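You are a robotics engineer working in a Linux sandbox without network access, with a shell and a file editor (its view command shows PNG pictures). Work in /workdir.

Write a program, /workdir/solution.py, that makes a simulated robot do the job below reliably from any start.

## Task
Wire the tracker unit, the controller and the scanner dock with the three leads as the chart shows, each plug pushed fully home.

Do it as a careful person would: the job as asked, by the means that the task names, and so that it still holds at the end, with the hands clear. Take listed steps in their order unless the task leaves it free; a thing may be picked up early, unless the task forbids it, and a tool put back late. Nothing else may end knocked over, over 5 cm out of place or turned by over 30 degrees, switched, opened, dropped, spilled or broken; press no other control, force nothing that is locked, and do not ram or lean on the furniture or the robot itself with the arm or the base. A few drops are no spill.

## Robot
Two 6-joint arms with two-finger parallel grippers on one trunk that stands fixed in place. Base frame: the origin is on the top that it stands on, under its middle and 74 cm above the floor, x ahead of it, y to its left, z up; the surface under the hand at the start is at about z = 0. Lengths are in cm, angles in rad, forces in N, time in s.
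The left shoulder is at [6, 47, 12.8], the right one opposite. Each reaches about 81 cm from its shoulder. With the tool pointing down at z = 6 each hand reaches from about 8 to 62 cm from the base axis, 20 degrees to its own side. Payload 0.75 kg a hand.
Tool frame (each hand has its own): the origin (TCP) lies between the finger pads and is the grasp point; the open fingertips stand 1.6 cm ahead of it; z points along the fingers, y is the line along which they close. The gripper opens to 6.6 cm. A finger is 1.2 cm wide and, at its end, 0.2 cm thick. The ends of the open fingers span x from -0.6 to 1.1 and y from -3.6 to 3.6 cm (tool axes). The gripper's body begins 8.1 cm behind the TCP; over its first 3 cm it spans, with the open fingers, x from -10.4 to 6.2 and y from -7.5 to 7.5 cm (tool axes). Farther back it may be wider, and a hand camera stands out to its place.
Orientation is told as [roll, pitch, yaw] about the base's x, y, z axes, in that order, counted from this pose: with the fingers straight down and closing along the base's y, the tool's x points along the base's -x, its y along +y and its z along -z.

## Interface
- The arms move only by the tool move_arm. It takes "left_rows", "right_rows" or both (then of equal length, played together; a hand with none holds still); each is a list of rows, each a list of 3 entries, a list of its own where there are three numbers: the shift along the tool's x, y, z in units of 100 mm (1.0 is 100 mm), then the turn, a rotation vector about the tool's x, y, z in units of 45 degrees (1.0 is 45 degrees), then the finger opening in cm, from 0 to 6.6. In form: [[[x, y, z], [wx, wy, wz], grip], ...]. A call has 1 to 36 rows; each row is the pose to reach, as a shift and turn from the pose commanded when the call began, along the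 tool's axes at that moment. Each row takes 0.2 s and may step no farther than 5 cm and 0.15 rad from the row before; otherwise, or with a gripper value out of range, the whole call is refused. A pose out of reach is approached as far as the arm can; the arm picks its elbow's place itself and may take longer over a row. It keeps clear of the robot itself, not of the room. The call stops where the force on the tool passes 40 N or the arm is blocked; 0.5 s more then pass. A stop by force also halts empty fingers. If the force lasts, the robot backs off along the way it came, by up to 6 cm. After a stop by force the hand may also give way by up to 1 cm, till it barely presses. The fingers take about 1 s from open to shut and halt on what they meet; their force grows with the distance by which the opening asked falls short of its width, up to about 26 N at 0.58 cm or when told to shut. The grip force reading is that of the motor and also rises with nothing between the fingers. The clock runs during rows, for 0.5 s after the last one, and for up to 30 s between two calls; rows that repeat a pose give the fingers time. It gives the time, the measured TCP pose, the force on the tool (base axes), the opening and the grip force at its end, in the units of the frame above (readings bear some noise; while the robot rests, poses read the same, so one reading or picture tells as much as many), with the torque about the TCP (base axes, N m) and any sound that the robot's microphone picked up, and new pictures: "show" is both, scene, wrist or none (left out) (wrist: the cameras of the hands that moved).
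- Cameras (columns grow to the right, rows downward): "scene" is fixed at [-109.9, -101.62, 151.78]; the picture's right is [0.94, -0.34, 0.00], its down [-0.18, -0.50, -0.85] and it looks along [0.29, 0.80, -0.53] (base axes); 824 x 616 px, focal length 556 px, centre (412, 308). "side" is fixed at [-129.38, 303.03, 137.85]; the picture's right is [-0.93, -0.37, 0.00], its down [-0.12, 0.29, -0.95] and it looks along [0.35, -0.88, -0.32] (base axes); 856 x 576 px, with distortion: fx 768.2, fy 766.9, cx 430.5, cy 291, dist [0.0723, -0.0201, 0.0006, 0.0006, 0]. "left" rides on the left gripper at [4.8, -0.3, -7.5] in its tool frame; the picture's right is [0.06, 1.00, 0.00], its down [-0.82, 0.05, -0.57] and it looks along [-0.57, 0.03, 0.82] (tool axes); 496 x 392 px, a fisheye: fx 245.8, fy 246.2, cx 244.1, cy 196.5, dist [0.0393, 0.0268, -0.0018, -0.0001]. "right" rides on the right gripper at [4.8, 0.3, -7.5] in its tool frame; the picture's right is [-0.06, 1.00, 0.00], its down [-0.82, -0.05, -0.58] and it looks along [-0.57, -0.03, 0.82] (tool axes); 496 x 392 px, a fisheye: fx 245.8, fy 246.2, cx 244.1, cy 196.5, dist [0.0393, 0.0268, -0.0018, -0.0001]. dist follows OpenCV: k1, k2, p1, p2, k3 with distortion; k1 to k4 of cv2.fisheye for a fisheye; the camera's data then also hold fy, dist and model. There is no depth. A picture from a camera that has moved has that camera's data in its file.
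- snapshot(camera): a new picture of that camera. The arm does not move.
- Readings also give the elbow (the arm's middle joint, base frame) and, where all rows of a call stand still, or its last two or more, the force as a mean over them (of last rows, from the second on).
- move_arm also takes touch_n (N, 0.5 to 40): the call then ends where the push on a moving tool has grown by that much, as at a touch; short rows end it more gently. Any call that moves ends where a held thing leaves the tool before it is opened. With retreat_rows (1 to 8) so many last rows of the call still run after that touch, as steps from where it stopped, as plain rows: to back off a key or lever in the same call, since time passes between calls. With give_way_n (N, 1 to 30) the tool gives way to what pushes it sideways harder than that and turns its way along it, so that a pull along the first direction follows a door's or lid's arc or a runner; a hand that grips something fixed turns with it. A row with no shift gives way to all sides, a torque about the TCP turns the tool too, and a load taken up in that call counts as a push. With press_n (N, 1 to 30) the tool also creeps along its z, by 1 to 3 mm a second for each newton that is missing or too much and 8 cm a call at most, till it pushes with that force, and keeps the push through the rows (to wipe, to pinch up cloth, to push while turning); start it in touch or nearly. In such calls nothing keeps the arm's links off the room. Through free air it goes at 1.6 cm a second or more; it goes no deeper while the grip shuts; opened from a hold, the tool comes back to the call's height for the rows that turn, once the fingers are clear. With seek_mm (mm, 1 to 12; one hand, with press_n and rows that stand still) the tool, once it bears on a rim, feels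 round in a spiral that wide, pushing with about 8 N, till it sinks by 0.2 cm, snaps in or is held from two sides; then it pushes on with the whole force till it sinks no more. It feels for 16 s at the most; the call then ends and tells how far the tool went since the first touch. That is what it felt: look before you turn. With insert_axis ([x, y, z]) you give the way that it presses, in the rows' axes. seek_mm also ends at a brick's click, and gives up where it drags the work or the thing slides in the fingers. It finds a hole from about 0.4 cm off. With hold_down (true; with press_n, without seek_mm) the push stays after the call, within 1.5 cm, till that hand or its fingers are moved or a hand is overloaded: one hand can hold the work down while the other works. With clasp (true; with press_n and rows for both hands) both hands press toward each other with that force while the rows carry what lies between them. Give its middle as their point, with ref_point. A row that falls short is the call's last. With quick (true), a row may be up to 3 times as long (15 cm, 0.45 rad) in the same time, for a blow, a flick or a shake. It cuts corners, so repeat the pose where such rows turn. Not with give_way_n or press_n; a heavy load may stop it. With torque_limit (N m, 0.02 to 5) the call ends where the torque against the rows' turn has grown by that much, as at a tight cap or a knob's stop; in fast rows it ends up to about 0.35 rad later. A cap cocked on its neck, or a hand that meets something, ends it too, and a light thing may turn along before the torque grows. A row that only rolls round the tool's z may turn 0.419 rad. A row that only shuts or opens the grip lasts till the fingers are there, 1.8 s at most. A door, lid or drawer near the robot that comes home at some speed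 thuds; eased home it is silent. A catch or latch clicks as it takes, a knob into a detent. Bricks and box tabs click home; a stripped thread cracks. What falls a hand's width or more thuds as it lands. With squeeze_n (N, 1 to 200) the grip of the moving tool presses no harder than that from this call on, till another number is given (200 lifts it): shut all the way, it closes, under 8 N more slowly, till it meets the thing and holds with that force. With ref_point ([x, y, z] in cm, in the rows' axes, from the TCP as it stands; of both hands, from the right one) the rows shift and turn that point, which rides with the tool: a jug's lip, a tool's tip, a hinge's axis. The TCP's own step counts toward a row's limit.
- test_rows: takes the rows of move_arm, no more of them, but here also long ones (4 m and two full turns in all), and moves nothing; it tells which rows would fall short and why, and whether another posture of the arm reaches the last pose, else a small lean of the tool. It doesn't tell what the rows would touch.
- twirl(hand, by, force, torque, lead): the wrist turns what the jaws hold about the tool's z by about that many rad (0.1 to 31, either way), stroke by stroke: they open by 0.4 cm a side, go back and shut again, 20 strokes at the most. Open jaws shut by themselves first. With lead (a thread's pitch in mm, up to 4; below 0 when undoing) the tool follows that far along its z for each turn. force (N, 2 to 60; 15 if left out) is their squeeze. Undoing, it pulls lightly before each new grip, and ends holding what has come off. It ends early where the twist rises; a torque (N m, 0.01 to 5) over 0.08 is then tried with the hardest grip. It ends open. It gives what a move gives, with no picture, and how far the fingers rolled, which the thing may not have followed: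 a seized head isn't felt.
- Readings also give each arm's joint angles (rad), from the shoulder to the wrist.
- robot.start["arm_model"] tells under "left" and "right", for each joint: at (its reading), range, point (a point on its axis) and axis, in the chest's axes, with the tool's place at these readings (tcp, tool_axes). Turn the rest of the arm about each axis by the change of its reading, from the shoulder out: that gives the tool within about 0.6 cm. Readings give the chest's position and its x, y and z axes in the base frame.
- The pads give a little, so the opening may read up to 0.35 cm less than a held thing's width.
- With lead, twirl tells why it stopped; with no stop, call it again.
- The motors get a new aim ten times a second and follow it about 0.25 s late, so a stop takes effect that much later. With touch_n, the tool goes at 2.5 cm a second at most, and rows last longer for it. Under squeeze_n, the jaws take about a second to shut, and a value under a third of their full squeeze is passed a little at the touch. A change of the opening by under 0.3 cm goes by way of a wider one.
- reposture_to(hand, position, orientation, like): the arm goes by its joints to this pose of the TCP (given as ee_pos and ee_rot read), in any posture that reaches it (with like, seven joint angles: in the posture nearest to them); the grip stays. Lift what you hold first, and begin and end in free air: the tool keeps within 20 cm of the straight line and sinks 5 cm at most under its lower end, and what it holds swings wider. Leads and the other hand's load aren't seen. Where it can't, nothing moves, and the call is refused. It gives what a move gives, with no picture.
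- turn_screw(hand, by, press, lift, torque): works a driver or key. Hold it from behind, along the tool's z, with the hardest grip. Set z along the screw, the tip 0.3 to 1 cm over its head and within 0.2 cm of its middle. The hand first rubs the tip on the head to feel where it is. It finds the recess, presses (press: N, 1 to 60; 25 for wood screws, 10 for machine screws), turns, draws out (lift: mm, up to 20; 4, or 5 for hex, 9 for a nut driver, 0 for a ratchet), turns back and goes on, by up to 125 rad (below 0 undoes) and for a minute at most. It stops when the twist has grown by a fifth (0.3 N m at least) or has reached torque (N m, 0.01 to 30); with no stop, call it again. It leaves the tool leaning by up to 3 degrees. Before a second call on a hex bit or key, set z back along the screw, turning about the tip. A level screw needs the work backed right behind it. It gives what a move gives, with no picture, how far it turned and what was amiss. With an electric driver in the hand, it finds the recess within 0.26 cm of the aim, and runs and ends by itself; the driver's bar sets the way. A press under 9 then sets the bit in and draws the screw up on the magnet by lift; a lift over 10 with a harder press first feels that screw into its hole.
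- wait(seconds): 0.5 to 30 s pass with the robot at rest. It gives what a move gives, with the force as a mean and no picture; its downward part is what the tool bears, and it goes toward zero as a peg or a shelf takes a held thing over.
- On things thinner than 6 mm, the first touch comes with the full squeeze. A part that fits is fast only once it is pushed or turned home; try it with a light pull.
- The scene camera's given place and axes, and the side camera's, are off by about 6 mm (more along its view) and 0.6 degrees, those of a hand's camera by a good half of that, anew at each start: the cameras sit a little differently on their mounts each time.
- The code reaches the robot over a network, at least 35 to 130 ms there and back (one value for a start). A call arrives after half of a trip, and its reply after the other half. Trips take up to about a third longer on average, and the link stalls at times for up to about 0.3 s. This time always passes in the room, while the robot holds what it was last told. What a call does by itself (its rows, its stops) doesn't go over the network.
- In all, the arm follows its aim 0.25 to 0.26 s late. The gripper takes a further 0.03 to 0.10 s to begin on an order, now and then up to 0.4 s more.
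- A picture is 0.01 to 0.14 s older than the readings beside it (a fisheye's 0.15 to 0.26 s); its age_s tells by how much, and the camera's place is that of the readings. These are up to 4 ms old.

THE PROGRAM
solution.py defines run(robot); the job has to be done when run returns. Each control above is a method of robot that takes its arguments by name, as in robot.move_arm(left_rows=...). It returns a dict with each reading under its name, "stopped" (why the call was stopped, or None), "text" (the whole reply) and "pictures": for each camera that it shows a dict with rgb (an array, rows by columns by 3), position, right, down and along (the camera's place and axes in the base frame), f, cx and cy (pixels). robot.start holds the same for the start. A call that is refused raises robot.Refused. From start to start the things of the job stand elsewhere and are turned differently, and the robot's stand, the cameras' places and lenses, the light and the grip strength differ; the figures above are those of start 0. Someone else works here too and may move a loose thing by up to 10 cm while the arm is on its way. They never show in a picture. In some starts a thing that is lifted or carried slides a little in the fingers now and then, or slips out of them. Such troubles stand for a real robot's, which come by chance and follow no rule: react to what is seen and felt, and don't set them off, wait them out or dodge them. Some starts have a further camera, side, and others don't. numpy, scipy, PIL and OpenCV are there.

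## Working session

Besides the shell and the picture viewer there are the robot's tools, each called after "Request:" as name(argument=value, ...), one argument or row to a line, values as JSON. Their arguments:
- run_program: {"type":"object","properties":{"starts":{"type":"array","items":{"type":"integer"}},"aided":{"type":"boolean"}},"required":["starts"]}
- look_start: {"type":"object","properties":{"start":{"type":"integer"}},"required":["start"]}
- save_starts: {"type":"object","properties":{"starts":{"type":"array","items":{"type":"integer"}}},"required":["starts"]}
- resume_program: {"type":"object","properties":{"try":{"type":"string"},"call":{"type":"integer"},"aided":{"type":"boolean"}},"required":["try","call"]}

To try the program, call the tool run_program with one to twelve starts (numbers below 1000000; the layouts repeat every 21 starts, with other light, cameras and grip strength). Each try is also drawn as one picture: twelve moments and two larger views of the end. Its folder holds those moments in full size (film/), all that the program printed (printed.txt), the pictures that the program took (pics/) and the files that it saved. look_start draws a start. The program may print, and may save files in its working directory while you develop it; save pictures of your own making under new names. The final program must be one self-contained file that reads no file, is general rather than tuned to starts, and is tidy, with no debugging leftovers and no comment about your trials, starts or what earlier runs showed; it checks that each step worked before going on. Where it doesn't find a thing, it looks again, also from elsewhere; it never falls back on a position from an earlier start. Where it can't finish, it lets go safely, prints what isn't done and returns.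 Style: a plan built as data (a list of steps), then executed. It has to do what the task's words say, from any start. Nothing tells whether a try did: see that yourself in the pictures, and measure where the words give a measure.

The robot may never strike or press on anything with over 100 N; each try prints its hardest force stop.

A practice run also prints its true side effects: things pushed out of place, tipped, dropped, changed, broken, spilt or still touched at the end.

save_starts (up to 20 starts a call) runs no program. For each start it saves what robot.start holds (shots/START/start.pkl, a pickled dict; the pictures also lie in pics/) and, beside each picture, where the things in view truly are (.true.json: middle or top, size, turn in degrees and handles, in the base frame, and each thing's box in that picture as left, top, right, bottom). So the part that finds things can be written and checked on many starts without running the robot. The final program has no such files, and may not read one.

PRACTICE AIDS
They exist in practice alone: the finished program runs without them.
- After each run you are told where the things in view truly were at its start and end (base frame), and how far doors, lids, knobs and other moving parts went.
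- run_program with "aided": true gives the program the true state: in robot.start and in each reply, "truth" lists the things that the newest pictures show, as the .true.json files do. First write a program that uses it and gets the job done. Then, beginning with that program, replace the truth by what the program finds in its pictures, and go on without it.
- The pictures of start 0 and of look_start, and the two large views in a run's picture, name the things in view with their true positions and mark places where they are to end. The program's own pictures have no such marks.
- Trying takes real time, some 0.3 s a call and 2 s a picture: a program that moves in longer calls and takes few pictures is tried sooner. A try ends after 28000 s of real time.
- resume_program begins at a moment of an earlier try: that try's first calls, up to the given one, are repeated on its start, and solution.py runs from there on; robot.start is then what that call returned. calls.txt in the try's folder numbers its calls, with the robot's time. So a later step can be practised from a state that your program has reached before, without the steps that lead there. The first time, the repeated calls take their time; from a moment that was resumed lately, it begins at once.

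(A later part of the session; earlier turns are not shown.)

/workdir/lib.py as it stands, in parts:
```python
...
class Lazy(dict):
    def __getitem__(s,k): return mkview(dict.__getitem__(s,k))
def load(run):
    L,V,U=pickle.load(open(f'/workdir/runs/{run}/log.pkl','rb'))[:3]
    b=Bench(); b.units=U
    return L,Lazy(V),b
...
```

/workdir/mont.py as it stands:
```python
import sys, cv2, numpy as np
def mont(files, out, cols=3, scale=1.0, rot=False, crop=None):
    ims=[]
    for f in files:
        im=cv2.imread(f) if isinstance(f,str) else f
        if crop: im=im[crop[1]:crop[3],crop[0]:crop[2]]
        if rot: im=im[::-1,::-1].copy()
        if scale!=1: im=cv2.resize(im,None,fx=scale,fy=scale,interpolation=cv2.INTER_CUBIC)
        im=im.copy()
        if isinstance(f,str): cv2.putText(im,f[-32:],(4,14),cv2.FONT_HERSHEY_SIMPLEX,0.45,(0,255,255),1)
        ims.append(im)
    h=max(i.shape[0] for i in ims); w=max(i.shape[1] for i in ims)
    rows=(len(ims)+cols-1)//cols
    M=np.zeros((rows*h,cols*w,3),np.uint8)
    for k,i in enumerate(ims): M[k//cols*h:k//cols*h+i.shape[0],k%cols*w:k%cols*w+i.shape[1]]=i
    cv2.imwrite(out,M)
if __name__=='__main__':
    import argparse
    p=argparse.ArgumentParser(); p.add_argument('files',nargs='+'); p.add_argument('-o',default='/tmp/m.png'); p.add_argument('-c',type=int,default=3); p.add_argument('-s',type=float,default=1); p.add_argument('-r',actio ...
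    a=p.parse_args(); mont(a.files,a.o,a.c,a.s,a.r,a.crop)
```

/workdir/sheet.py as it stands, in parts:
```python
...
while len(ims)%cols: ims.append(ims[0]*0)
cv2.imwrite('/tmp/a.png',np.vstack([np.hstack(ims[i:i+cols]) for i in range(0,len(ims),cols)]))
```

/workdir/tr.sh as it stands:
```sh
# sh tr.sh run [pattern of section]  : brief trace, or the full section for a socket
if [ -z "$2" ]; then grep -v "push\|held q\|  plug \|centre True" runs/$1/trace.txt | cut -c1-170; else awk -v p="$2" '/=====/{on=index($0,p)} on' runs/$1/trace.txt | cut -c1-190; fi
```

Request:
run_program(
  starts=[42,43,44,45,46,49,50,51,52,57,68,69],
)

```text
start 42: the program ran to its end; ended at 769 s after 545 calls; force stops 0; side effects: none; picture: runs/027_start42/film.png
truly, at the start (base frame, cm): blue lead middle [9.3, 27.5, 0.3]; blue plug middle [19.2, 38.4, 0.8], turned -97.0 degrees; blue plug middle [16.3, 14.6, 0.8], turned -97.0 degrees; green lead middle [14.6, -5.8, 0.3]; green plug middle [21.9, 6.4, 0.8], turned -85.0 degrees; green plug middle [23.9, -16.5, 0.8], turned -85.0 degrees; yellow lead middle [3.2, 17.3, 0.3]; yellow plug middle [21.8, 52.8, 0.8], turned -95.0 degrees; yellow plug middle [15.5, -20.9, 0.8], turned -95.0 degrees; wiring chart middle [57.3, 18.1, 13.3], turned -93.0 degrees
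truly, at the end (base frame, cm): blue lead middle [18.7, 20.5, 3.1]; blue plug middle [27.0, 32.5, 4.9], turned -90.0 degrees; blue plug middle [27.0, 8.5, 4.9], turned -90.0 degrees; green lead middle [17.4, -14.1, 3.4]; green plug middle [26.9, -5.5, 5.0], turned -90.0 degrees; green plug middle [26.9, -22.5, 5.0], turned -90.0 degrees; yellow lead middle [11.1, 4.5, 1.1]; yellow plug middle [27.9, 40.0, 5.0], turned -89.0 degrees; yellow plug middle [27.9, -30.0, 5.0], turned -90.0 degrees; lead carton middle [59.0, -37.0, 3.5], turned -96.0 degrees; wiring chart middle [57.3, 18.1, 13.3], turned -93.0 degrees
all three leads are connected

start 43: the program ran to its end; ended at 753 s after 522 calls; force stops 0; side effects: none; picture: runs/027_start43/film.png
truly, at the start (base frame, cm): blue lead middle [8.7, 20.9, 0.3]; blue plug middle [21.1, 28.8, 0.8], turned -112.0 degrees; blue plug middle [12.1, 6.6, 0.8], turned -112.0 degrees; green lead middle [10.3, -3.4, 0.9]; green plug middle [20.0, 7.9, 0.8], turned -98.0 degrees; green plug middle [16.7, -14.9, 0.8], turned -98.0 degrees; yellow lead middle [1.5, 3.4, 0.3]; yellow plug middle [19.5, 39.4, 0.8], turned -94.0 degrees; yellow plug middle [14.6, -34.5, 0.8], turned -94.0 degrees; wiring chart middle [55.5, 0.5, 13.3], turned -91.0 degrees; lead carton middle [59.0, -37.0, 3.5], turned -96.0 degrees
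truly, at the end (base frame, cm): blue lead middle [18.9, 21.4, 4.6]; blue plug middle [26.9, 32.6, 5.0], turned -94.0 degrees; blue plug middle [27.0, 8.5, 5.0], turned -90.0 degrees; green lead middle [17.7, -15.2, 4.3]; green plug middle [26.8, -5.5, 5.0], turned -91.0 degrees; green plug middle [26.9, -22.5, 5.0], turned -90.0 degrees; yellow lead middle [9.9, 5.5, 1.3]; yellow plug middle [27.9, 40.0, 5.0], turned -90.0 degrees; yellow plug middle [27.9, -30.0, 5.0], turned -90.0 degrees; lead carton middle [59.0, -37.0, 3.5], turned -96.0 degrees
all three leads are connected

start 44: the program ran to its end; ended at 722 s after 494 calls; force stops 0; side effects: none; picture: runs/027_start44/film.png
truly, at the start (base frame, cm): blue lead middle [7.3, 8.1, 0.3]; blue plug middle [12.7, 21.8, 0.8], turned -76.0 degrees; blue plug middle [18.4, -1.5, 0.8], turned -76.0 degrees; green lead middle [9.3, -27.1, 0.3]; green plug middle [13.8, -13.7, 0.8], turned -73.0 degrees; green plug middle [20.6, -35.7, 0.8], turned -73.0 degrees; yellow lead middle [3.3, -4.7, 0.3]; yellow plug middle [18.6, 32.4, 0.8], turned -90.0 degrees; yellow plug middle [19.2, -41.6, 0.8], turned -89.0 degrees; lead carton middle [59.0, -47.0, 3.5], turned -96.0 degrees
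truly, at the end (base frame, cm): blue lead middle [18.7, 10.5, 3.4]; blue plug middle [27.0, 22.5, 5.0], turned -90.0 degrees; blue plug middle [27.0, -1.5, 5.0], turned -90.0 degrees; green lead middle [17.5, -23.9, 3.3]; green plug middle [26.9, -15.5, 5.0], turned -91.0 degrees; green plug middle [26.9, -32.5, 5.0], turned -90.0 degrees; yellow lead middle [10.0, -4.8, 1.3]; yellow plug middle [27.9, 30.0, 5.0], turned -90.0 degrees; yellow plug middle [27.9, -40.0, 5.0], turned -90.0 degrees; lead carton middle [59.0, -47.0, 3.5], turned -96.0 degrees
all three leads are connected

start 45: the program ran to its end; ended at 782 s after 535 calls; force stops 0; side effects: none; picture: runs/027_start45/film.png
truly, at the start (base frame, cm): blue lead middle [9.1, 21.7, 0.3]; blue plug middle [13.9, 35.6, 0.8], turned -73.0 degrees; blue plug middle [20.8, 12.6, 0.8], turned -73.0 degrees; green lead middle [2.1, -6.5, 0.5]; green plug middle [6.7, 7.1, 0.8], turned -71.0 degrees; green plug middle [13.4, -14.8, 0.8], turned -72.0 degrees; yellow lead middle [5.3, 5.0, 0.3]; yellow plug middle [22.4, 41.2, 0.8], turned -93.0 degrees; yellow plug middle [19.1, -32.7, 0.8], turned -97.0 degrees; wiring chart middle [59.2, 3.4, 13.3], turned -91.0 degrees; lead carton middle [59.0, -37.0, 3.5], turned -96.0 degrees
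truly, at the end (base frame, cm): blue lead middle [18.9, 20.5, 2.9]; blue plug middle [27.0, 32.5, 4.9], turned -90.0 degrees; blue plug middle [27.0, 8.5, 5.0], turned -90.0 degrees; green lead middle [17.4, -13.9, 3.7]; green plug middle [26.8, -5.4, 5.1], turned -91.0 degrees; green plug middle [26.8, -22.5, 5.1], turned -90.0 degrees; yellow lead middle [9.7, 4.8, 1.3]; yellow plug middle [27.9, 40.0, 5.0], turned -90.0 degrees; yellow plug middle [27.9, -30.0, 5.0], turned -90.0 degrees; lead carton middle [59.0, -37.0, 3.5], turned -96.0 degrees
all three leads are connected

start 46: the program ran to its end; ended at 787 s after 517 calls; force stops 0; side effects: none; picture: runs/027_start46/film.png
truly, at the start (base frame, cm): blue lead middle [8.9, 16.0, 0.3]; blue plug middle [18.4, 27.0, 0.8], turned -95.0 degrees; blue plug middle [16.3, 3.1, 0.8], turned -95.0 degrees; green lead middle [0.2, -5.3, 0.5]; green plug middle [5.4, 7.9, 0.8], turned -76.0 degrees; green plug middle [11.1, -14.4, 0.8], turned -75.0 degrees; yellow lead middle [6.3, 2.6, 0.3]; yellow plug middle [23.1, 39.0, 0.8], turned -92.0 degrees; yellow plug middle [20.6, -34.9, 0.8], turned -92.0 degrees; wiring chart middle [59.7, 14.9, 13.3], turned -87.0 degrees; lead carton middle [59.0, -37.0, 3.5], turned -96.0 degrees
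truly, at the end (base frame, cm): blue lead middle [18.7, 20.7, 3.4]; blue plug middle [27.0, 32.5, 5.0], turned -90.0 degrees; blue plug middle [27.0, 8.5, 5.0], turned -90.0 degrees; green lead middle [22.8, -17.7, 2.7]; green plug middle [26.9, -22.5, 5.0], turned -90.0 degrees; green plug middle [26.9, -5.5, 5.0], turned -89.0 degrees; yellow lead middle [10.2, 4.3, 1.3]; yellow plug middle [27.9, 40.0, 5.0], turned -90.0 degrees; yellow plug middle [27.9, -30.0, 5.0], turned -90.0 degrees; lead carton middle [59.0, -37.0, 3.5], turned -96.0 degrees; wiring chart middle [59.7, 14.9, 13.3], turned -87.0 degrees
all three leads are connected

start 49: the program ran to its end; ended at 617 s after 412 calls; force stops 0; side effects: none; picture: runs/027_start49/film.png
truly, at the start (base frame, cm): blue lead middle [6.3, 5.1, 0.3]; blue plug middle [19.8, 10.4, 0.8], turned -126.0 degrees; blue plug middle [6.8, -9.8, 0.8], turned -124.0 degrees; green lead middle [11.2, -13.3, 0.3]; green plug middle [21.4, -3.4, 0.8], turned -100.0 degrees; green plug middle [17.5, -26.1, 0.8], turned -100.0 degrees; yellow lead middle [7.4, -7.4, 0.3]; yellow plug middle [22.0, 29.9, 0.8], turned -87.0 degrees; yellow plug middle [23.4, -44.1, 0.8], turned -89.0 degrees; lead carton middle [59.0, -47.0, 3.5], turned -96.0 degrees
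truly, at the end (base frame, cm): blue lead middle [19.1, 10.5, 2.4]; blue plug middle [27.0, 22.5, 5.0], turned -90.0 degrees; blue plug middle [27.0, -1.5, 5.0], turned -90.0 degrees; green lead middle [17.6, -24.0, 2.9]; green plug middle [26.9, -15.5, 5.0], turned -90.0 degrees; green plug middle [26.9, -32.5, 5.0], turned -90.0 degrees; yellow lead middle [16.0, -4.5, 1.2]; yellow plug middle [27.9, 30.0, 5.0], turned -90.0 degrees; yellow plug middle [27.9, -40.0, 5.0], turned -90.0 degrees; lead carton middle [59.0, -47.0, 3.5], turned -96.0 degrees
all three leads are connected

start 50: the program ran to its end; ended at 683 s after 461 calls; force stops 0; side effects: none; picture: runs/027_start50/film.png
truly, at the start (base frame, cm): blue lead middle [8.1, 26.7, 0.3]; blue plug middle [21.6, 32.5, 0.8], turned -122.0 degrees; blue plug middle [9.1, 12.0, 0.8], turned -121.0 degrees; green lead middle [9.1, -7.1, 0.3]; green plug middle [20.9, 0.7, 0.8], turned -111.0 degrees; green plug middle [12.7, -20.9, 0.8], turned -111.0 degrees; yellow lead middle [5.4, 2.3, 0.3]; yellow plug middle [19.4, 39.9, 0.8], turned -88.0 degrees; yellow plug middle [22.4, -34.0, 0.8], turned -88.0 degrees; wiring chart middle [61.3, 5.4, 13.3], turned -89.0 degrees; lead carton middle [59.0, -37.0, 3.5], turned -96.0 degrees
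truly, at the end (base frame, cm): blue lead middle [18.7, 20.5, 3.3]; blue plug middle [27.0, 32.5, 5.0], turned -90.0 degrees; blue plug middle [27.0, 8.5, 5.0], turned -90.0 degrees; green lead middle [17.5, -13.9, 3.2]; green plug middle [26.9, -5.5, 5.0], turned -90.0 degrees; green plug middle [26.9, -22.5, 5.0], turned -90.0 degrees; yellow lead middle [10.3, 4.0, 1.3]; yellow plug middle [27.9, 40.0, 5.0], turned -90.0 degrees; yellow plug middle [27.9, -30.0, 5.0], turned -90.0 degrees; lead carton middle [59.0, -37.0, 3.5], turned -96.0 degrees
all three leads are connected

start 51: the program ran to its end; ended at 826 s after 529 calls; force stops 0; side effects: none; picture: runs/027_start51/film.png
truly, at the start (base frame, cm): blue lead middle [12.0, 20.1, 0.3]; blue plug middle [23.7, 29.0, 0.8], turned -107.0 degrees; blue plug middle [16.6, 6.1, 0.8], turned -107.0 degrees; green lead middle [3.0, -4.0, 0.3]; green plug middle [5.6, 10.0, 0.8], turned -65.0 degrees; green plug middle [15.4, -10.8, 0.8], turned -65.0 degrees; yellow lead middle [1.8, 5.6, 0.3]; yellow plug middle [21.9, 40.5, 0.8], turned -97.0 degrees; yellow plug middle [12.9, -33.0, 0.8], turned -97.0 degrees; wiring chart middle [55.9, 6.4, 13.3], turned -93.0 degrees; lead carton middle [59.0, -37.0, 3.5], turned -96.0 degrees
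truly, at the end (base frame, cm): blue lead middle [18.7, 20.5, 3.3]; blue plug middle [27.0, 32.5, 5.0], turned -90.0 degrees; blue plug middle [27.0, 8.5, 5.0], turned -90.0 degrees; green lead middle [17.5, -14.1, 3.1]; green plug middle [26.9, -5.5, 5.0], turned -90.0 degrees; green plug middle [26.9, -22.5, 5.0], turned -90.0 degrees; yellow lead middle [9.9, 5.6, 1.2]; yellow plug middle [27.9, 40.0, 5.0], turned -90.0 degrees; yellow plug middle [27.9, -30.0, 5.0], turned -90.0 degrees; lead carton middle [59.0, -37.0, 3.5], turned -96.0 degrees
connect SENSOR: the plug does not go in
all three leads are connected

start 52: the program ran to its end; ended at 653 s after 430 calls; force stops 0; side effects: none; picture: runs/027_start52/film.png
truly, at the start (base frame, cm): blue lead middle [3.2, 19.6, 0.4]; blue plug middle [10.8, 31.8, 0.8], turned -88.0 degrees; blue plug middle [12.9, 8.5, 0.8], turned -86.0 degrees; green lead middle [11.4, -9.6, 0.3]; green plug middle [22.8, -1.1, 0.8], turned -108.0 degrees; green plug middle [15.8, -23.1, 0.8], turned -108.0 degrees; yellow lead middle [7.6, -9.2, 0.3]; yellow plug middle [19.0, 29.3, 0.8], turned -85.0 degrees; yellow plug middle [27.1, -44.3, 0.8], turned -84.0 degrees; wiring chart middle [57.9, -2.4, 13.3], turned -82.0 degrees; lead carton middle [59.0, -37.0, 3.5], turned -96.0 degrees
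truly, at the end (base frame, cm): blue lead middle [18.7, 20.5, 3.4]; blue plug middle [27.0, 32.5, 5.0], turned -90.0 degrees; blue plug middle [27.0, 8.5, 5.0], turned -90.0 degrees; green lead middle [17.6, -13.9, 2.8]; green plug middle [26.9, -5.5, 5.0], turned -90.0 degrees; green plug middle [26.9, -22.5, 5.0], turned -89.0 degrees; yellow lead middle [12.1, 1.8, 1.3]; yellow plug middle [27.9, 40.0, 5.0], turned -90.0 degrees; yellow plug middle [27.9, -30.0, 5.0], turned -90.0 degrees; lead carton middle [59.0, -37.0, 3.5], turned -96.0 degrees
all three leads are connected

start 57: the program ran to its end; ended at 763 s after 593 calls; force stops 0; side effects: none; picture: runs/027_start57/film.png
truly, at the start (base frame, cm): blue lead middle [10.2, 21.0, 0.3]; blue plug middle [14.8, 35.0, 0.8], turned -73.0 degrees; blue plug middle [21.9, 12.0, 0.8], turned -73.0 degrees; green lead middle [7.9, -9.8, 0.3]; green plug middle [10.6, 4.1, 0.8], turned -66.0 degrees; green plug middle [20.3, -16.7, 0.8], turned -65.0 degrees; yellow lead middle [5.8, 14.1, 0.3]; yellow plug middle [20.8, 51.4, 0.8], turned -89.0 degrees; yellow plug middle [21.9, -22.6, 0.8], turned -89.0 degrees; wiring chart middle [56.8, 1.5, 13.3], turned -91.0 degrees
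truly, at the end (base frame, cm): blue lead middle [18.9, 20.5, 2.9]; blue plug middle [27.0, 32.5, 4.9], turned -90.0 degrees; blue plug middle [27.0, 8.5, 5.0], turned -90.0 degrees; green lead middle [17.6, -14.0, 3.0]; green plug middle [26.9, -5.5, 5.0], turned -90.0 degrees; green plug middle [26.9, -22.5, 5.0], turned -90.0 degrees; yellow lead middle [10.4, 6.3, 1.3]; yellow plug middle [27.9, 40.0, 5.0], turned -90.0 degrees; yellow plug middle [27.9, -30.0, 5.0], turned -90.0 degrees; lead carton middle [59.0, -37.0, 3.5], turned -96.0 degrees
all three leads are connected

start 68: the program ran to its end; ended at 941 s after 614 calls; force stops 0; side effects: none; picture: runs/027_start68/film.png
truly, at the start (base frame, cm): blue lead middle [11.8, 26.3, 0.3]; blue plug middle [23.5, 35.2, 0.8], turned -108.0 degrees; blue plug middle [16.3, 12.3, 0.8], turned -108.0 degrees; green lead middle [6.7, -11.0, 0.3]; green plug middle [18.5, -3.1, 0.8], turned -110.0 degrees; green plug middle [10.5, -24.7, 0.8], turned -111.0 degrees; yellow lead middle [5.4, 15.7, 0.3]; yellow plug middle [21.0, 52.7, 0.8], turned -90.0 degrees; yellow plug middle [20.9, -21.4, 0.8], turned -90.0 degrees; wiring chart middle [61.2, 5.8, 13.3], turned -89.0 degrees; lead carton middle [59.0, -37.0, 3.5], turned -96.0 degrees
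truly, at the end (base frame, cm): blue lead middle [18.7, 20.5, 3.4]; blue plug middle [27.0, 32.5, 5.0], turned -90.0 degrees; blue plug middle [27.0, 8.5, 5.0], turned -90.0 degrees; green lead middle [17.8, -13.5, 2.5]; green plug middle [26.9, -5.5, 5.0], turned -91.0 degrees; green plug middle [26.9, -22.5, 5.0], turned -90.0 degrees; yellow lead middle [14.3, 4.1, 1.3]; yellow plug middle [27.9, 40.0, 5.0], turned -89.0 degrees; yellow plug middle [27.9, -30.0, 5.0], turned -90.0 degrees; lead carton middle [59.0, -37.0, 3.5], turned -96.0 degrees
clear SYNC: the lead lies against the arm's foot
all three leads are connected

start 69: the program ran to its end; ended at 1709 s after 1074 calls; force stops 0; side effects: none; picture: runs/027_start69/film.png
truly, at the start (base frame, cm): blue lead middle [2.7, 21.8, 0.4]; blue plug middle [14.7, 30.4, 0.8], turned -109.0 degrees; blue plug middle [6.8, 7.6, 0.8], turned -109.0 degrees; green lead middle [5.9, -12.9, 0.4]; green plug middle [14.8, -2.5, 0.8], turned -99.0 degrees; green plug middle [13.5, -25.6, 0.8], turned -100.0 degrees; yellow lead middle [8.0, 13.1, 0.3]; yellow plug middle [24.5, 49.5, 0.8], turned -91.0 degrees; yellow plug middle [22.9, -24.5, 0.8], turned -94.0 degrees; wiring chart middle [56.4, 8.5, 13.3], turned -90.0 degrees
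truly, at the end (base frame, cm): blue lead middle [18.8, 20.5, 2.9]; blue plug middle [27.0, 32.5, 4.9], turned -90.0 degrees; blue plug middle [27.0, 8.5, 5.0], turned -90.0 degrees; green lead middle [17.7, -14.9, 3.0]; green plug middle [26.9, -5.5, 5.0], turned -91.0 degrees; green plug middle [26.5, -22.6, 5.0], turned -87.0 degrees; yellow lead middle [16.4, 5.9, 2.7]; yellow plug middle [27.9, 40.0, 5.0], turned -90.0 degrees; yellow plug middle [27.9, -30.0, 5.0], turned -90.0 degrees; lead carton middle [59.0, -37.0, 3.5], turned -96.0 degrees
check POWER: the plug has left the socket
connect POWER: the plug is not seen in the fingers
connect POWER: the plug is not found
connect POWER: the plug is not found
connect POWER: the plug is not found
not connected: POWER
```

```bash
cd /workdir; sh tr.sh 027_start69 | cut -c1-150 | head -90
```

```text
  18 units [array([28.8 , 35.42,  0.01]), array([28.82,  4.2 ,  0.04]), array([ 28.85, -27.03,   0.05])] [array([ 4.86, -0.25, -7.67]), array([ 4.84, 
  21 wiring {'SYNC': 'yellow', 'DATA': 'blue', 'CAMERA': 'blue', 'SENSOR': 'green', 'POWER': 'green', 'TRIGGER': 'yellow'}
  30 search () {'DATA': array([ 16.9 ,  30.97, -16.19]), 'CAMERA': array([  8.15,   6.28, -21.55]), 'SENSOR': array([16.36, -4.24, -7.2 ]), 'POWER': a
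  30 ===== connect SENSOR () {} t=59
  35  grasp (0.8,) right [ 15.1   -3.27   1.79  -0.   -14.39  -8.38] along -1.7 open 4.0 room 2.8 None
  47   pinch 1.42 [ 15.2   -3.43   1.47   0.   -19.14  -7.95] [-0.47  0.05  2.  ]
  67    SOUND snap
  74   short 0.06 q 1.00 loc 107 [-0.06  0.01  0.07 -0.52  0.38 -0.35]
  75 ===== connect CAMERA () {} t=124
  97  grasp (0.8,) left [  8.63   6.3    1.43   0.    28.43 -19.19] along -0.7 open 4.0 room 1.8 [ 14.82   7.69 -57.26]
 110   pinch 1.68 [  8.49   6.63   1.22   0.26  27.69 -19.94] [-0.66  4.21  0.24]
 121   laid [ 13.77   7.73  13.71   0.43  29.04 -57.79] [ 0.27  0.5  -2.52]
 126  grasp (0.8,) left [ 13.54   8.79   1.74  -0.   -18.78 -27.14] along -1.7 open 4.0 room 3.7 None
 141   pinch 1.68 [ 13.78   8.94   1.3    0.25 -19.56 -28.38] [ 0.6  -4.81 -0.48]
 169    SOUND snap
 176   short -0.03 q 1.00 loc 94 [ 0.03  0.05 -0.02 -0.54 -0.3  -0.26]
 177 ===== connect DATA () {} t=254
 182  grasp (0.8,) left [ 16.37  30.83   1.73  -0.2  -17.63  36.22] along -1.7 open 4.9 room 0.9 None
 196   pinch 1.66 [ 16.72  30.5    1.57  -0.44 -18.93  37.36] [0.05 2.53 1.82]
 240    SOUND snap
 247   short -0.05 q 0.99 loc 59 [ 0.05  0.02 -0.08 -0.39 -1.81  0.1 ]
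 248 ===== connect SYNC () {} t=363
 262  grasp (0.8,) left [23.76 50.95  1.44  0.    7.36  0.29] along -1.7 open 4.0 room 1.6 [22.81 25.17  0.01]
 277   pinch 1.45 [23.98 50.13  1.53 -0.26  7.14 -0.58] [-3.27  0.41 -0.1 ]
 291   laid [21.45 25.52 13.89  0.31  5.82  0.74] [-0.15  0.22 -2.37]
 295  grasp (0.8,) left [ 20.38  23.03   1.34   0.   -16.3  -55.03] along -1.7 open 2.9 room 8.5 None
 308   pinch 1.39 [ 20.28  22.43   2.02   0.02 -18.36 -56.36] [-1.38  1.88  0.33]
 346    SOUND snap
 353   short 0.13 q 1.00 loc 45 [-0.13  0.02  0.07 -0.59  0.91 -0.56]
 370   pinch 1.43 [ 27.08  39.18   6.1   -0.1  -16.03  -0.88] [-2.78 -0.05  0.18]
 385   short -0.01 q 1.00 loc 44 [ 0.01  0.02  0.   -0.33  0.85 -0.36]
 386 ===== connect TRIGGER () {} t=542
 391  grasp (0.8,) right [ 22.14 -25.15   1.88   0.   -15.36  -3.65] along -1.7 open 4.0 room 7.1 None
 403   pinch 1.47 [ 22.23 -25.17   1.95  -0.19 -18.59  -5.24] [-0.52 -0.2   2.57]
 433    SOUND snap
 440   short 0.1 q 1.00 loc 68 [-0.1  -0.01  0.09  1.21  0.74  0.51]
 441 ===== connect POWER () {} t=622
 445  grasp (0.8,) right [ 14.1  -26.78   1.73  -0.12 -16.93 -37.74] along -1.4 open 4.9 room 3.6 None
 456   pinch 1.42 [ 14.29 -26.96   1.74   0.13 -17.03 -38.02] [0.76 1.36 1.3 ]
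 476    SOUND snap
 483   short 0.09 q 0.90 loc 51 [-0.09  0.01  0.05 -0.18 -0.88 -0.22]
 484 ===== clear DATA
 487   from foot 11.72 loc 34
 487 ===== clear SYNC
 489   from foot 2.88 loc 40
 489 ===== clear TRIGGER
 492   from foot 14.20 loc 35
 492 ===== check SENSOR
 494   short 0.05 q 1.00 loc 174 [-0.05  0.03  0.04 -0.31  0.46 -0.69]
 495 ===== check CAMERA
 498   short -0.04 q 1.00 loc 161 [ 0.04  0.02 -0.08 -1.2   0.21 -0.17]
 499 ===== check DATA
 501   short 0.01 q 1.00 loc 120 [-0.01  0.03 -0.09 -0.72  0.27  0.07]
 502 ===== check SYNC
 504   short 0.15 q 1.00 loc 59 [-0.15 -0.02  0.09 -0.27  0.75  0.06]
 508   pinch 1.41 [ 26.97  39.14   6.32   0.32 -16.16   0.02] [-1.45  1.11 -0.34]
 523   short 0.02 q 1.00 loc 45 [-0.02  0.    0.02  0.96  0.73 -0.55]
 524 ===== check TRIGGER
 527   short 0.08 q 1.00 loc 68 [-0.08  0.01  0.07 -0.73  0.48 -0.45]
 528 ===== check POWER
 530   short 0.14 q 1.00 loc 95 [-0.14  0.03  0.12 -0.14  0.8   0.12]
 536   pinch 1.54 [ 26.83 -23.08   6.04  -0.16 -17.19   0.96] [-0.41  1.08  1.2 ]
 551   short 0.24 q 0.76 loc 64 [-0.24 -0.04 -0.26  0.11 10.95  1.73]
 558   centre False [ 28.37 -23.43   4.16  -0.     8.59  -0.92] q 0.29 off [-0.04 -0.12  0.03 -0.25 -0.35  0.06] F [0.39 1.47 2.71]
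 558 ===== let_go POWER <run_path>.Trouble: the plug has left the socket
 560 ===== connect POWER () {} t=802
 562   short 0.14 q 1.00 loc 85 [-0.14  0.    0.09 -1.07  0.99  2.09]
 563   short 0.13 q 0.99 loc 85 [-0.13  0.    0.08 -0.96  0.56  2.14]
 567   pinch 1.64 [ 26.91 -23.24   6.34   0.53 -16.58   2.23] [ 0.1   3.6  -0.04]
 570 ===== let_go POWER <run_path>.Trouble: the plug is not seen in the fingers
 581   laid [ 20.61 -23.39  14.04  -0.11 -22.54   3.35] [ 0.43 -0.27 -2.42]
 582 ===== connect POWER () {} t=828
 607  grasp (0.8,) right [ 26.3  -23.47   1.78  -0.78  27.   169.78] along -0.7 open 4.9 room 10.3 [ 14.85 -23.29  57.34]
 620 search (0,) {'POWER': array([ 30.47, -25.07,  -0.52])}
 636 search (1,) {'POWER': array([ 27.83, -22.05,   2.58])}
 648 search (2,) {'POWER': array([ 29.9 , -22.8 ,   0.65])}
 651 ===== let_go POWER <run_path>.Trouble: the plug is not found
 652 ===== connect POWER () {} t=932
 663 search (0,) {'POWER': array([ 30.39, -25.03,   0.68])}
 679 search (1,) {'POWER': array([  25.29,  -22.06, -179.6 ])}
 691 search (2,) {'POWER': array([ 30.03, -22.75,   1.09])}
 696  grasp (0.8,) right [ 25.34 -23.81   1.99   1.07 -19.56 -20.35] along -2.7 open 4.9 room 10.3 [ 18.85 -23.29   0.05]
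 709 search (0,) {'POWER': array([ 30.47, -25.14,  -1.5 ])}
 725 search (1,) {'POWER': array([ 27.74, -21.99,   3.86])}
 737 search (2,) {'POWER': array([ 29.72, -22.85,  -0.66])}
 742  grasp (0.8,) right [ 25.14 -23.68   1.98   0.9  -33.3  -20.72] along -2.7 open 4.9 room 10.1 [ 18.85 -23.29   0.05]
 755 search (0,) {}
 768 search (1,) {'POWER': array([  25.4 ,  -21.98, -179.02])}
 772  grasp (0.8,) right [ 25.84 -23.99   2.15   0.   -15.84   2.59] along -2.7 open 4.0 room 10.4 [ 20.85 -25.28   0.05]
 785 search (0,) {'POWER': array([ 30.44, -25.1 ,   0.85])}
```

```bash
cd /workdir && sh tr.sh 027_start69 POWER | head -90
```

```text
 441 ===== connect POWER () {} t=622
 443   plug [ 15.43 -27.15   0.55   0.     0.28 -14.86] loc 74 tool [ 17.15 -26.88  14.03   1.23  11.12   0.9 ]
 445  grasp (0.8,) right [ 14.1  -26.78   1.73  -0.12 -16.93 -37.74] along -1.4 open 4.9 room 3.6 None
 447   plug [ 15.53 -27.14   0.63   0.     0.16 -15.15] loc 19 tool [ 13.85 -26.74   8.31  -1.41 -17.03 -37.09]
 450   plug [ 15.58 -27.19   0.62   0.     0.21 -15.03] loc 20 tool [ 14.22 -26.85   4.75   0.01 -17.36 -37.68]
 455   centre True [ 15.62 -27.3    0.66   0.    -0.73 -14.74] q 0.89 off [-0.08  0.06  0.03 -0.25 -0.57  0.27] F [0.97 1.39 0.98]
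 456   pinch 1.42 [ 14.29 -26.96   1.74   0.13 -17.03 -38.02] [0.76 1.36 1.3 ]
 458   held q 0.81 loc 0 pad [-1.37 -0.   -0.09] rot [-0.64  0.01] tip [-12.85  -5.3   -3.11] [ -0.39 -38.01] F [ 0.14 -0.51 -3.36] 1.42
 461   held q 0.82 loc 58 pad [-1.35 -0.01 -0.12] rot [-1.   -0.01] tip [-1.99 -0.13  0.08] [0.22 0.63] F [-0.48  0.71  1.81] 1.42
 463   held q 0.80 loc 48 pad [-1.34 -0.01 -0.11] rot [-0.53  0.11] tip [-1.34  0.08 -0.09] [0.59 0.1 ] F [-0.66 -0.06  0.06] 1.42
 465   held q 0.82 loc 43 pad [-1.34 -0.01 -0.11] rot [-0.59 -0.06] tip [-0.52  0.08  0.1 ] [-0.22 -0.13] F [-0.34  0.39 -0.39] 1.42
 465  push [0.3 1.5] [[0.   0.08]]
 467   held q 0.84 loc 38 pad [-1.34 -0.01 -0.14] rot [-2.86  0.12] tip [ 0.17 -0.05  0.06] [-1.53  0.39] F [-3.13 -0.3  -1.43] 1.42
 467  push [0.3 4.5] [[0.   0.08]]
 469   held q 0.86 loc 38 pad [-1.34 -0.01 -0.14] rot [-2.84  0.09] tip [ 0.27 -0.07  0.07] [-2.13  0.35] F [-4.    0.43 -3.31] 1.42
 469  push [0.57 4.  ] [[-0.07  0.07]]
 471   held q 0.85 loc 36 pad [-1.33 -0.01 -0.15] rot [-3.43 -0.03] tip [ 0.34 -0.08  0.06] [-0.33 -0.16] F [-6.83 -1.41 -2.07] 1.42
 471  push [0.64 7.  ] [[-0.07  0.07]]
 473   held q 0.87 loc 37 pad [-1.32 -0.01 -0.16] rot [-3.51 -0.  ] tip [ 0.43 -0.07  0.05] [-0.32  0.13] F [-8.45 -0.12 -3.81] 1.42
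 473  push [ 0.73 10.  ] [[-0.07  0.07]]
 475   held q 0.86 loc 37 pad [-1.33 -0.01 -0.15] rot [-3.49  0.02] tip [ 0.49 -0.07  0.06] [-0.3  -0.04] F [-12.81  -1.1   -0.47] 1.42
 475  push [ 0.79 13.  ] [[-0.07  0.07]]
 476    SOUND snap
 477   held q 0.85 loc 42 pad [-1.32 -0.01 -0.13] rot [-2.35  0.09] tip [ 0.93 -0.08  0.03] [ 0.63 -0.16] F [-11.84   0.45  -4.41] 1.42
 477  push [ 0.95 16.  ] [[-0.07  0.07]]
 479   held q 0.86 loc 42 pad [-1.32 -0.01 -0.13] rot [-2.26  0.29] tip [ 0.93 -0.07  0.04] [-0.41 -0.54] F [-15.86   2.39   1.8 ] 1.42
 479  push [0.93 0.  ] [[-0.07  0.07]]
 481   held q 0.85 loc 42 pad [-1.32 -0.01 -0.13] rot [-2.31  0.22] tip [ 0.93 -0.07  0.03] [-0.94 -0.07] F [0.05 0.8  1.74] 1.42
 483   short 0.09 q 0.90 loc 51 [-0.09  0.01  0.05 -0.18 -0.88 -0.22]
 528 ===== check POWER
 530   short 0.14 q 1.00 loc 95 [-0.14  0.03  0.12 -0.14  0.8   0.12]
 535   centre True [ 28.66 -23.3    4.76   0.     8.59  -0.5 ] q 0.74 off [ 0.07 -0.04  0.07  0.06  8.5  -0.77] F [0.24 0.51 2.61]
 536   pinch 1.54 [ 26.83 -23.08   6.04  -0.16 -17.19   0.96] [-0.41  1.08  1.2 ]
 537   held q 0.85 loc 43 pad [-1.93  0.03 -0.17] rot [-0.56 -5.07] tip [ 0.81 -0.08  0.08] [-0.94 -4.29] F [-0.41  1.08  1.2 ] 1.54
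 537  push [0.95 4.  ] [[-0.08  0.08]]
 539   held q 0.86 loc 53 pad [-1.96  0.03 -0.22] rot [-0.39 -5.61] tip [ 0.87 -0.05  0.05] [ 0.28 -0.31] F [-4.42  1.3  -3.54] 1.54
 539  push [0.95 7.  ] [[-0.08  0.08]]
 541   held q 0.88 loc 53 pad [-1.98  0.03 -0.21] rot [-0.59 -5.54] tip [ 0.88 -0.03  0.06] [ 0.06 -0.51] F [-8.1   1.43 -2.19] 1.53
 541  push [ 0.95 10.  ] [[-0.08  0.08]]
 543   held q 0.87 loc 50 pad [-2.    0.04 -0.16] rot [-0.2  -5.52] tip [ 0.88 -0.01  0.02] [ 0.28 -0.87] F [-9.54  3.87 -0.5 ] 1.53
 543  push [ 0.95 13.  ] [[-0.08  0.08]]
 545   held q 0.86 loc 52 pad [-1.99  0.04 -0.18] rot [-0.41 -5.32] tip [ 0.88 -0.02  0.04] [ 0.34 -0.32] F [-14.21   1.72  -1.45] 1.53
 545  push [ 0.95 16.  ] [[-0.08  0.08]]
 547   held q 0.88 loc 49 pad [-1.95  0.03 -0.22] rot [-0.65 -4.54] tip [ 0.86 -0.02  0.06] [0.17 0.18] F [-17.93   1.5   -1.61] 1.53
 547  push [0.86 0.  ] [[-0.08  0.08]]
 549   held q 0.94 loc 48 pad [-1.97  0.03 -0.21] rot [-1.08 -4.22] tip [0.85 0.01 0.08] [-0.79  0.79] F [ 1.46  1.3  -2.02] 1.52
 551   short 0.24 q 0.76 loc 64 [-0.24 -0.04 -0.26  0.11 10.95  1.73]
 558   centre False [ 28.37 -23.43   4.16  -0.     8.59  -0.92] q 0.29 off [-0.04 -0.12  0.03 -0.25 -0.35  0.06] F [0.39 1.47 2.71]
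 558 ===== let_go POWER <run_path>.Trouble: the plug has left the socket
 560 ===== connect POWER () {} t=802
 562   short 0.14 q 1.00 loc 85 [-0.14  0.    0.09 -1.07  0.99  2.09]
 563   short 0.13 q 0.99 loc 85 [-0.13  0.    0.08 -0.96  0.56  2.14]
 566   centre True [ 28.71 -23.29   5.02  -0.     0.61   2.26] q 0.88 off [ 0.04 -0.09 -0.1  -0.09  0.18 -0.39] F [ 0.68  3.9  -0.3 ]
 567   pinch 1.64 [ 26.91 -23.24   6.34   0.53 -16.58   2.23] [ 0.1   3.6  -0.04]
 568   held q 0.71 loc 50 pad [-1.91  0.07  0.42] rot [ 5.67 -3.38] tip [ 0.95 -0.16 -0.54] [ 6.31 -0.95] F [ 0.1   3.6  -0.04] 1.64
 568  push [0.95 4.  ] [[-0.15 -0.15]]
 570 ===== let_go POWER <run_path>.Trouble: the plug is not seen in the fingers
 581   laid [ 20.61 -23.39  14.04  -0.11 -22.54   3.35] [ 0.43 -0.27 -2.42]
 582 ===== connect POWER () {} t=828
 584   plug [ 26.48 -23.22   0.93   0.    -1.78 147.22] loc 42 tool [ 24.44 -23.09  13.81   0.9   11.23  -0.25]
 607  grasp (0.8,) right [ 26.3  -23.47   1.78  -0.78  27.   169.78] along -0.7 open 4.9 room 10.3 [ 14.85 -23.29  57.34]
 609   plug None loc 0 tool [ 26.48 -23.4    8.65  -0.37  27.39 169.66]
 611   plug None loc 0 tool [ 30.73 -23.98  14.2    0.96  11.75   1.22]
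 620 search (0,) {'POWER': array([ 30.47, -25.07,  -0.52])}
 623   plug None loc 0 tool [ 32.01 -25.29  13.98  -0.04  11.15   0.39]
 636 search (1,) {'POWER': array([ 27.83, -22.05,   2.58])}
 639   plug None loc 0 tool [ 29.35 -22.04  14.09  -0.48  10.96   0.11]
 648 search (2,) {'POWER': array([ 29.9 , -22.8 ,   0.65])}
 651   plug None loc 0 tool [ 31.3  -22.45  13.87  -0.08  11.24   0.19]
 651 ===== let_go POWER <run_path>.Trouble: the plug is not found
 652 ===== connect POWER () {} t=932
 654   plug None loc 0 tool [ 31.21 -22.53  13.92  -0.23  11.39   0.31]
 663 search (0,) {'POWER': array([ 30.39, -25.03,   0.68])}
 666   plug None loc 0 tool [ 31.7  -25.07  14.04  -0.53  11.41   0.14]
 679 search (1,) {'POWER': array([  25.29,  -22.06, -179.6 ])}
 682   plug None loc 0 tool [ 29.75 -21.92  13.97  -0.44  11.08   0.26]
 691 search (2,) {'POWER': array([ 30.03, -22.75,   1.09])}
 694   plug [ 28.13 -23.69   0.95   0.    -2.58   2.91] loc 0 tool [ 31.56 -22.73  13.98  -0.37  11.22  -0.08]
 696  grasp (0.8,) right [ 25.34 -23.81   1.99   1.07 -19.56 -20.35] along -2.7 open 4.9 room 10.3 [ 18.85 -23.29   0.05]
 698   plug None loc 44 tool [ 25.25 -23.55   8.9    0.9  -19.08 -20.21]
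 700   plug None loc 0 tool [ 29.29 -23.61  14.18   0.48  11.87   0.99]
 709 search (0,) {'POWER': array([ 30.47, -25.14,  -1.5 ])}
 712   plug None loc 0 tool [ 31.93 -24.99  14.17  -0.11  11.27   0.19]
 725 search (1,) {'POWER': array([ 27.74, -21.99,   3.86])}
 728   plug None loc 0 tool [ 29.32 -22.09  13.85  -0.24  11.33   0.27]
 737 search (2,) {'POWER': array([ 29.72, -22.85,  -0.66])}
 740   plug [ 28.19 -23.67   0.97   0.    -1.94   2.68] loc 0 tool [ 31.24 -22.93  13.62  -0.46  11.92   0.28]
 742  grasp (0.8,) right [ 25.14 -23.68   1.98   0.9  -33.3  -20.72] along -2.7 open 4.9 room 10.1 [ 18.85 -23.29   0.05]
 744   plug [ 31.07 -24.42   0.73   0.     3.64 153.72] loc 36 tool [ 25.06 -23.79   8.61  -0.24 -33.03 -20.03]
 746   plug None loc 0 tool [ 35.1  -24.81  13.94   0.74  12.23   0.67]
```

```bash
cd /workdir && cat > /tmp/crop.py <<'E'
import sys; sys.path.insert(0,'/workdir')
from lib import *
run=sys.argv[1]; ks=[int(k) for k in sys.argv[2:]]
L,V,b=load(run); ims=[]
for k in ks:
    d=dict.__getitem__(V,k); im=cv2.imdecode(d['jpg'],1)[::-1,::-1,::-1].copy()
    im=cv2.resize(im[110:310,150:350],None,fx=2,fy=2,interpolation=cv2.INTER_CUBIC); cv2.putText(im,str(k),(4,16),0,0.55,(0,255,255),2); ims.append(im)
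while len(ims)%4: ims.append(ims[0]*0)
cv2.imwrite('/tmp/a.png',np.vstack([np.hstack(ims[i:i+4]) for i in range(0,len(ims),4)]))
E
python3 - <<'E'
import sys; sys.path.insert(0,'/workdir')
from lib import *
L,V,b=load('027_start69'); print([k for k in sorted(V) if 480<k<590])
E
python3 /tmp/crop.py 027_start69 481 483 530 535 537 549 551 558 562 566 568 570
```

```text
[481, 483, 487, 489, 492, 494, 498, 501, 504, 507, 509, 511, 513, 515, 517, 519, 521, 523, 527, 530, 533, 535, 537, 539, 541, 543, 545, 547, 549, 551, 555, 558, 562, 563, 566, 568, 570, 575, 584]
```

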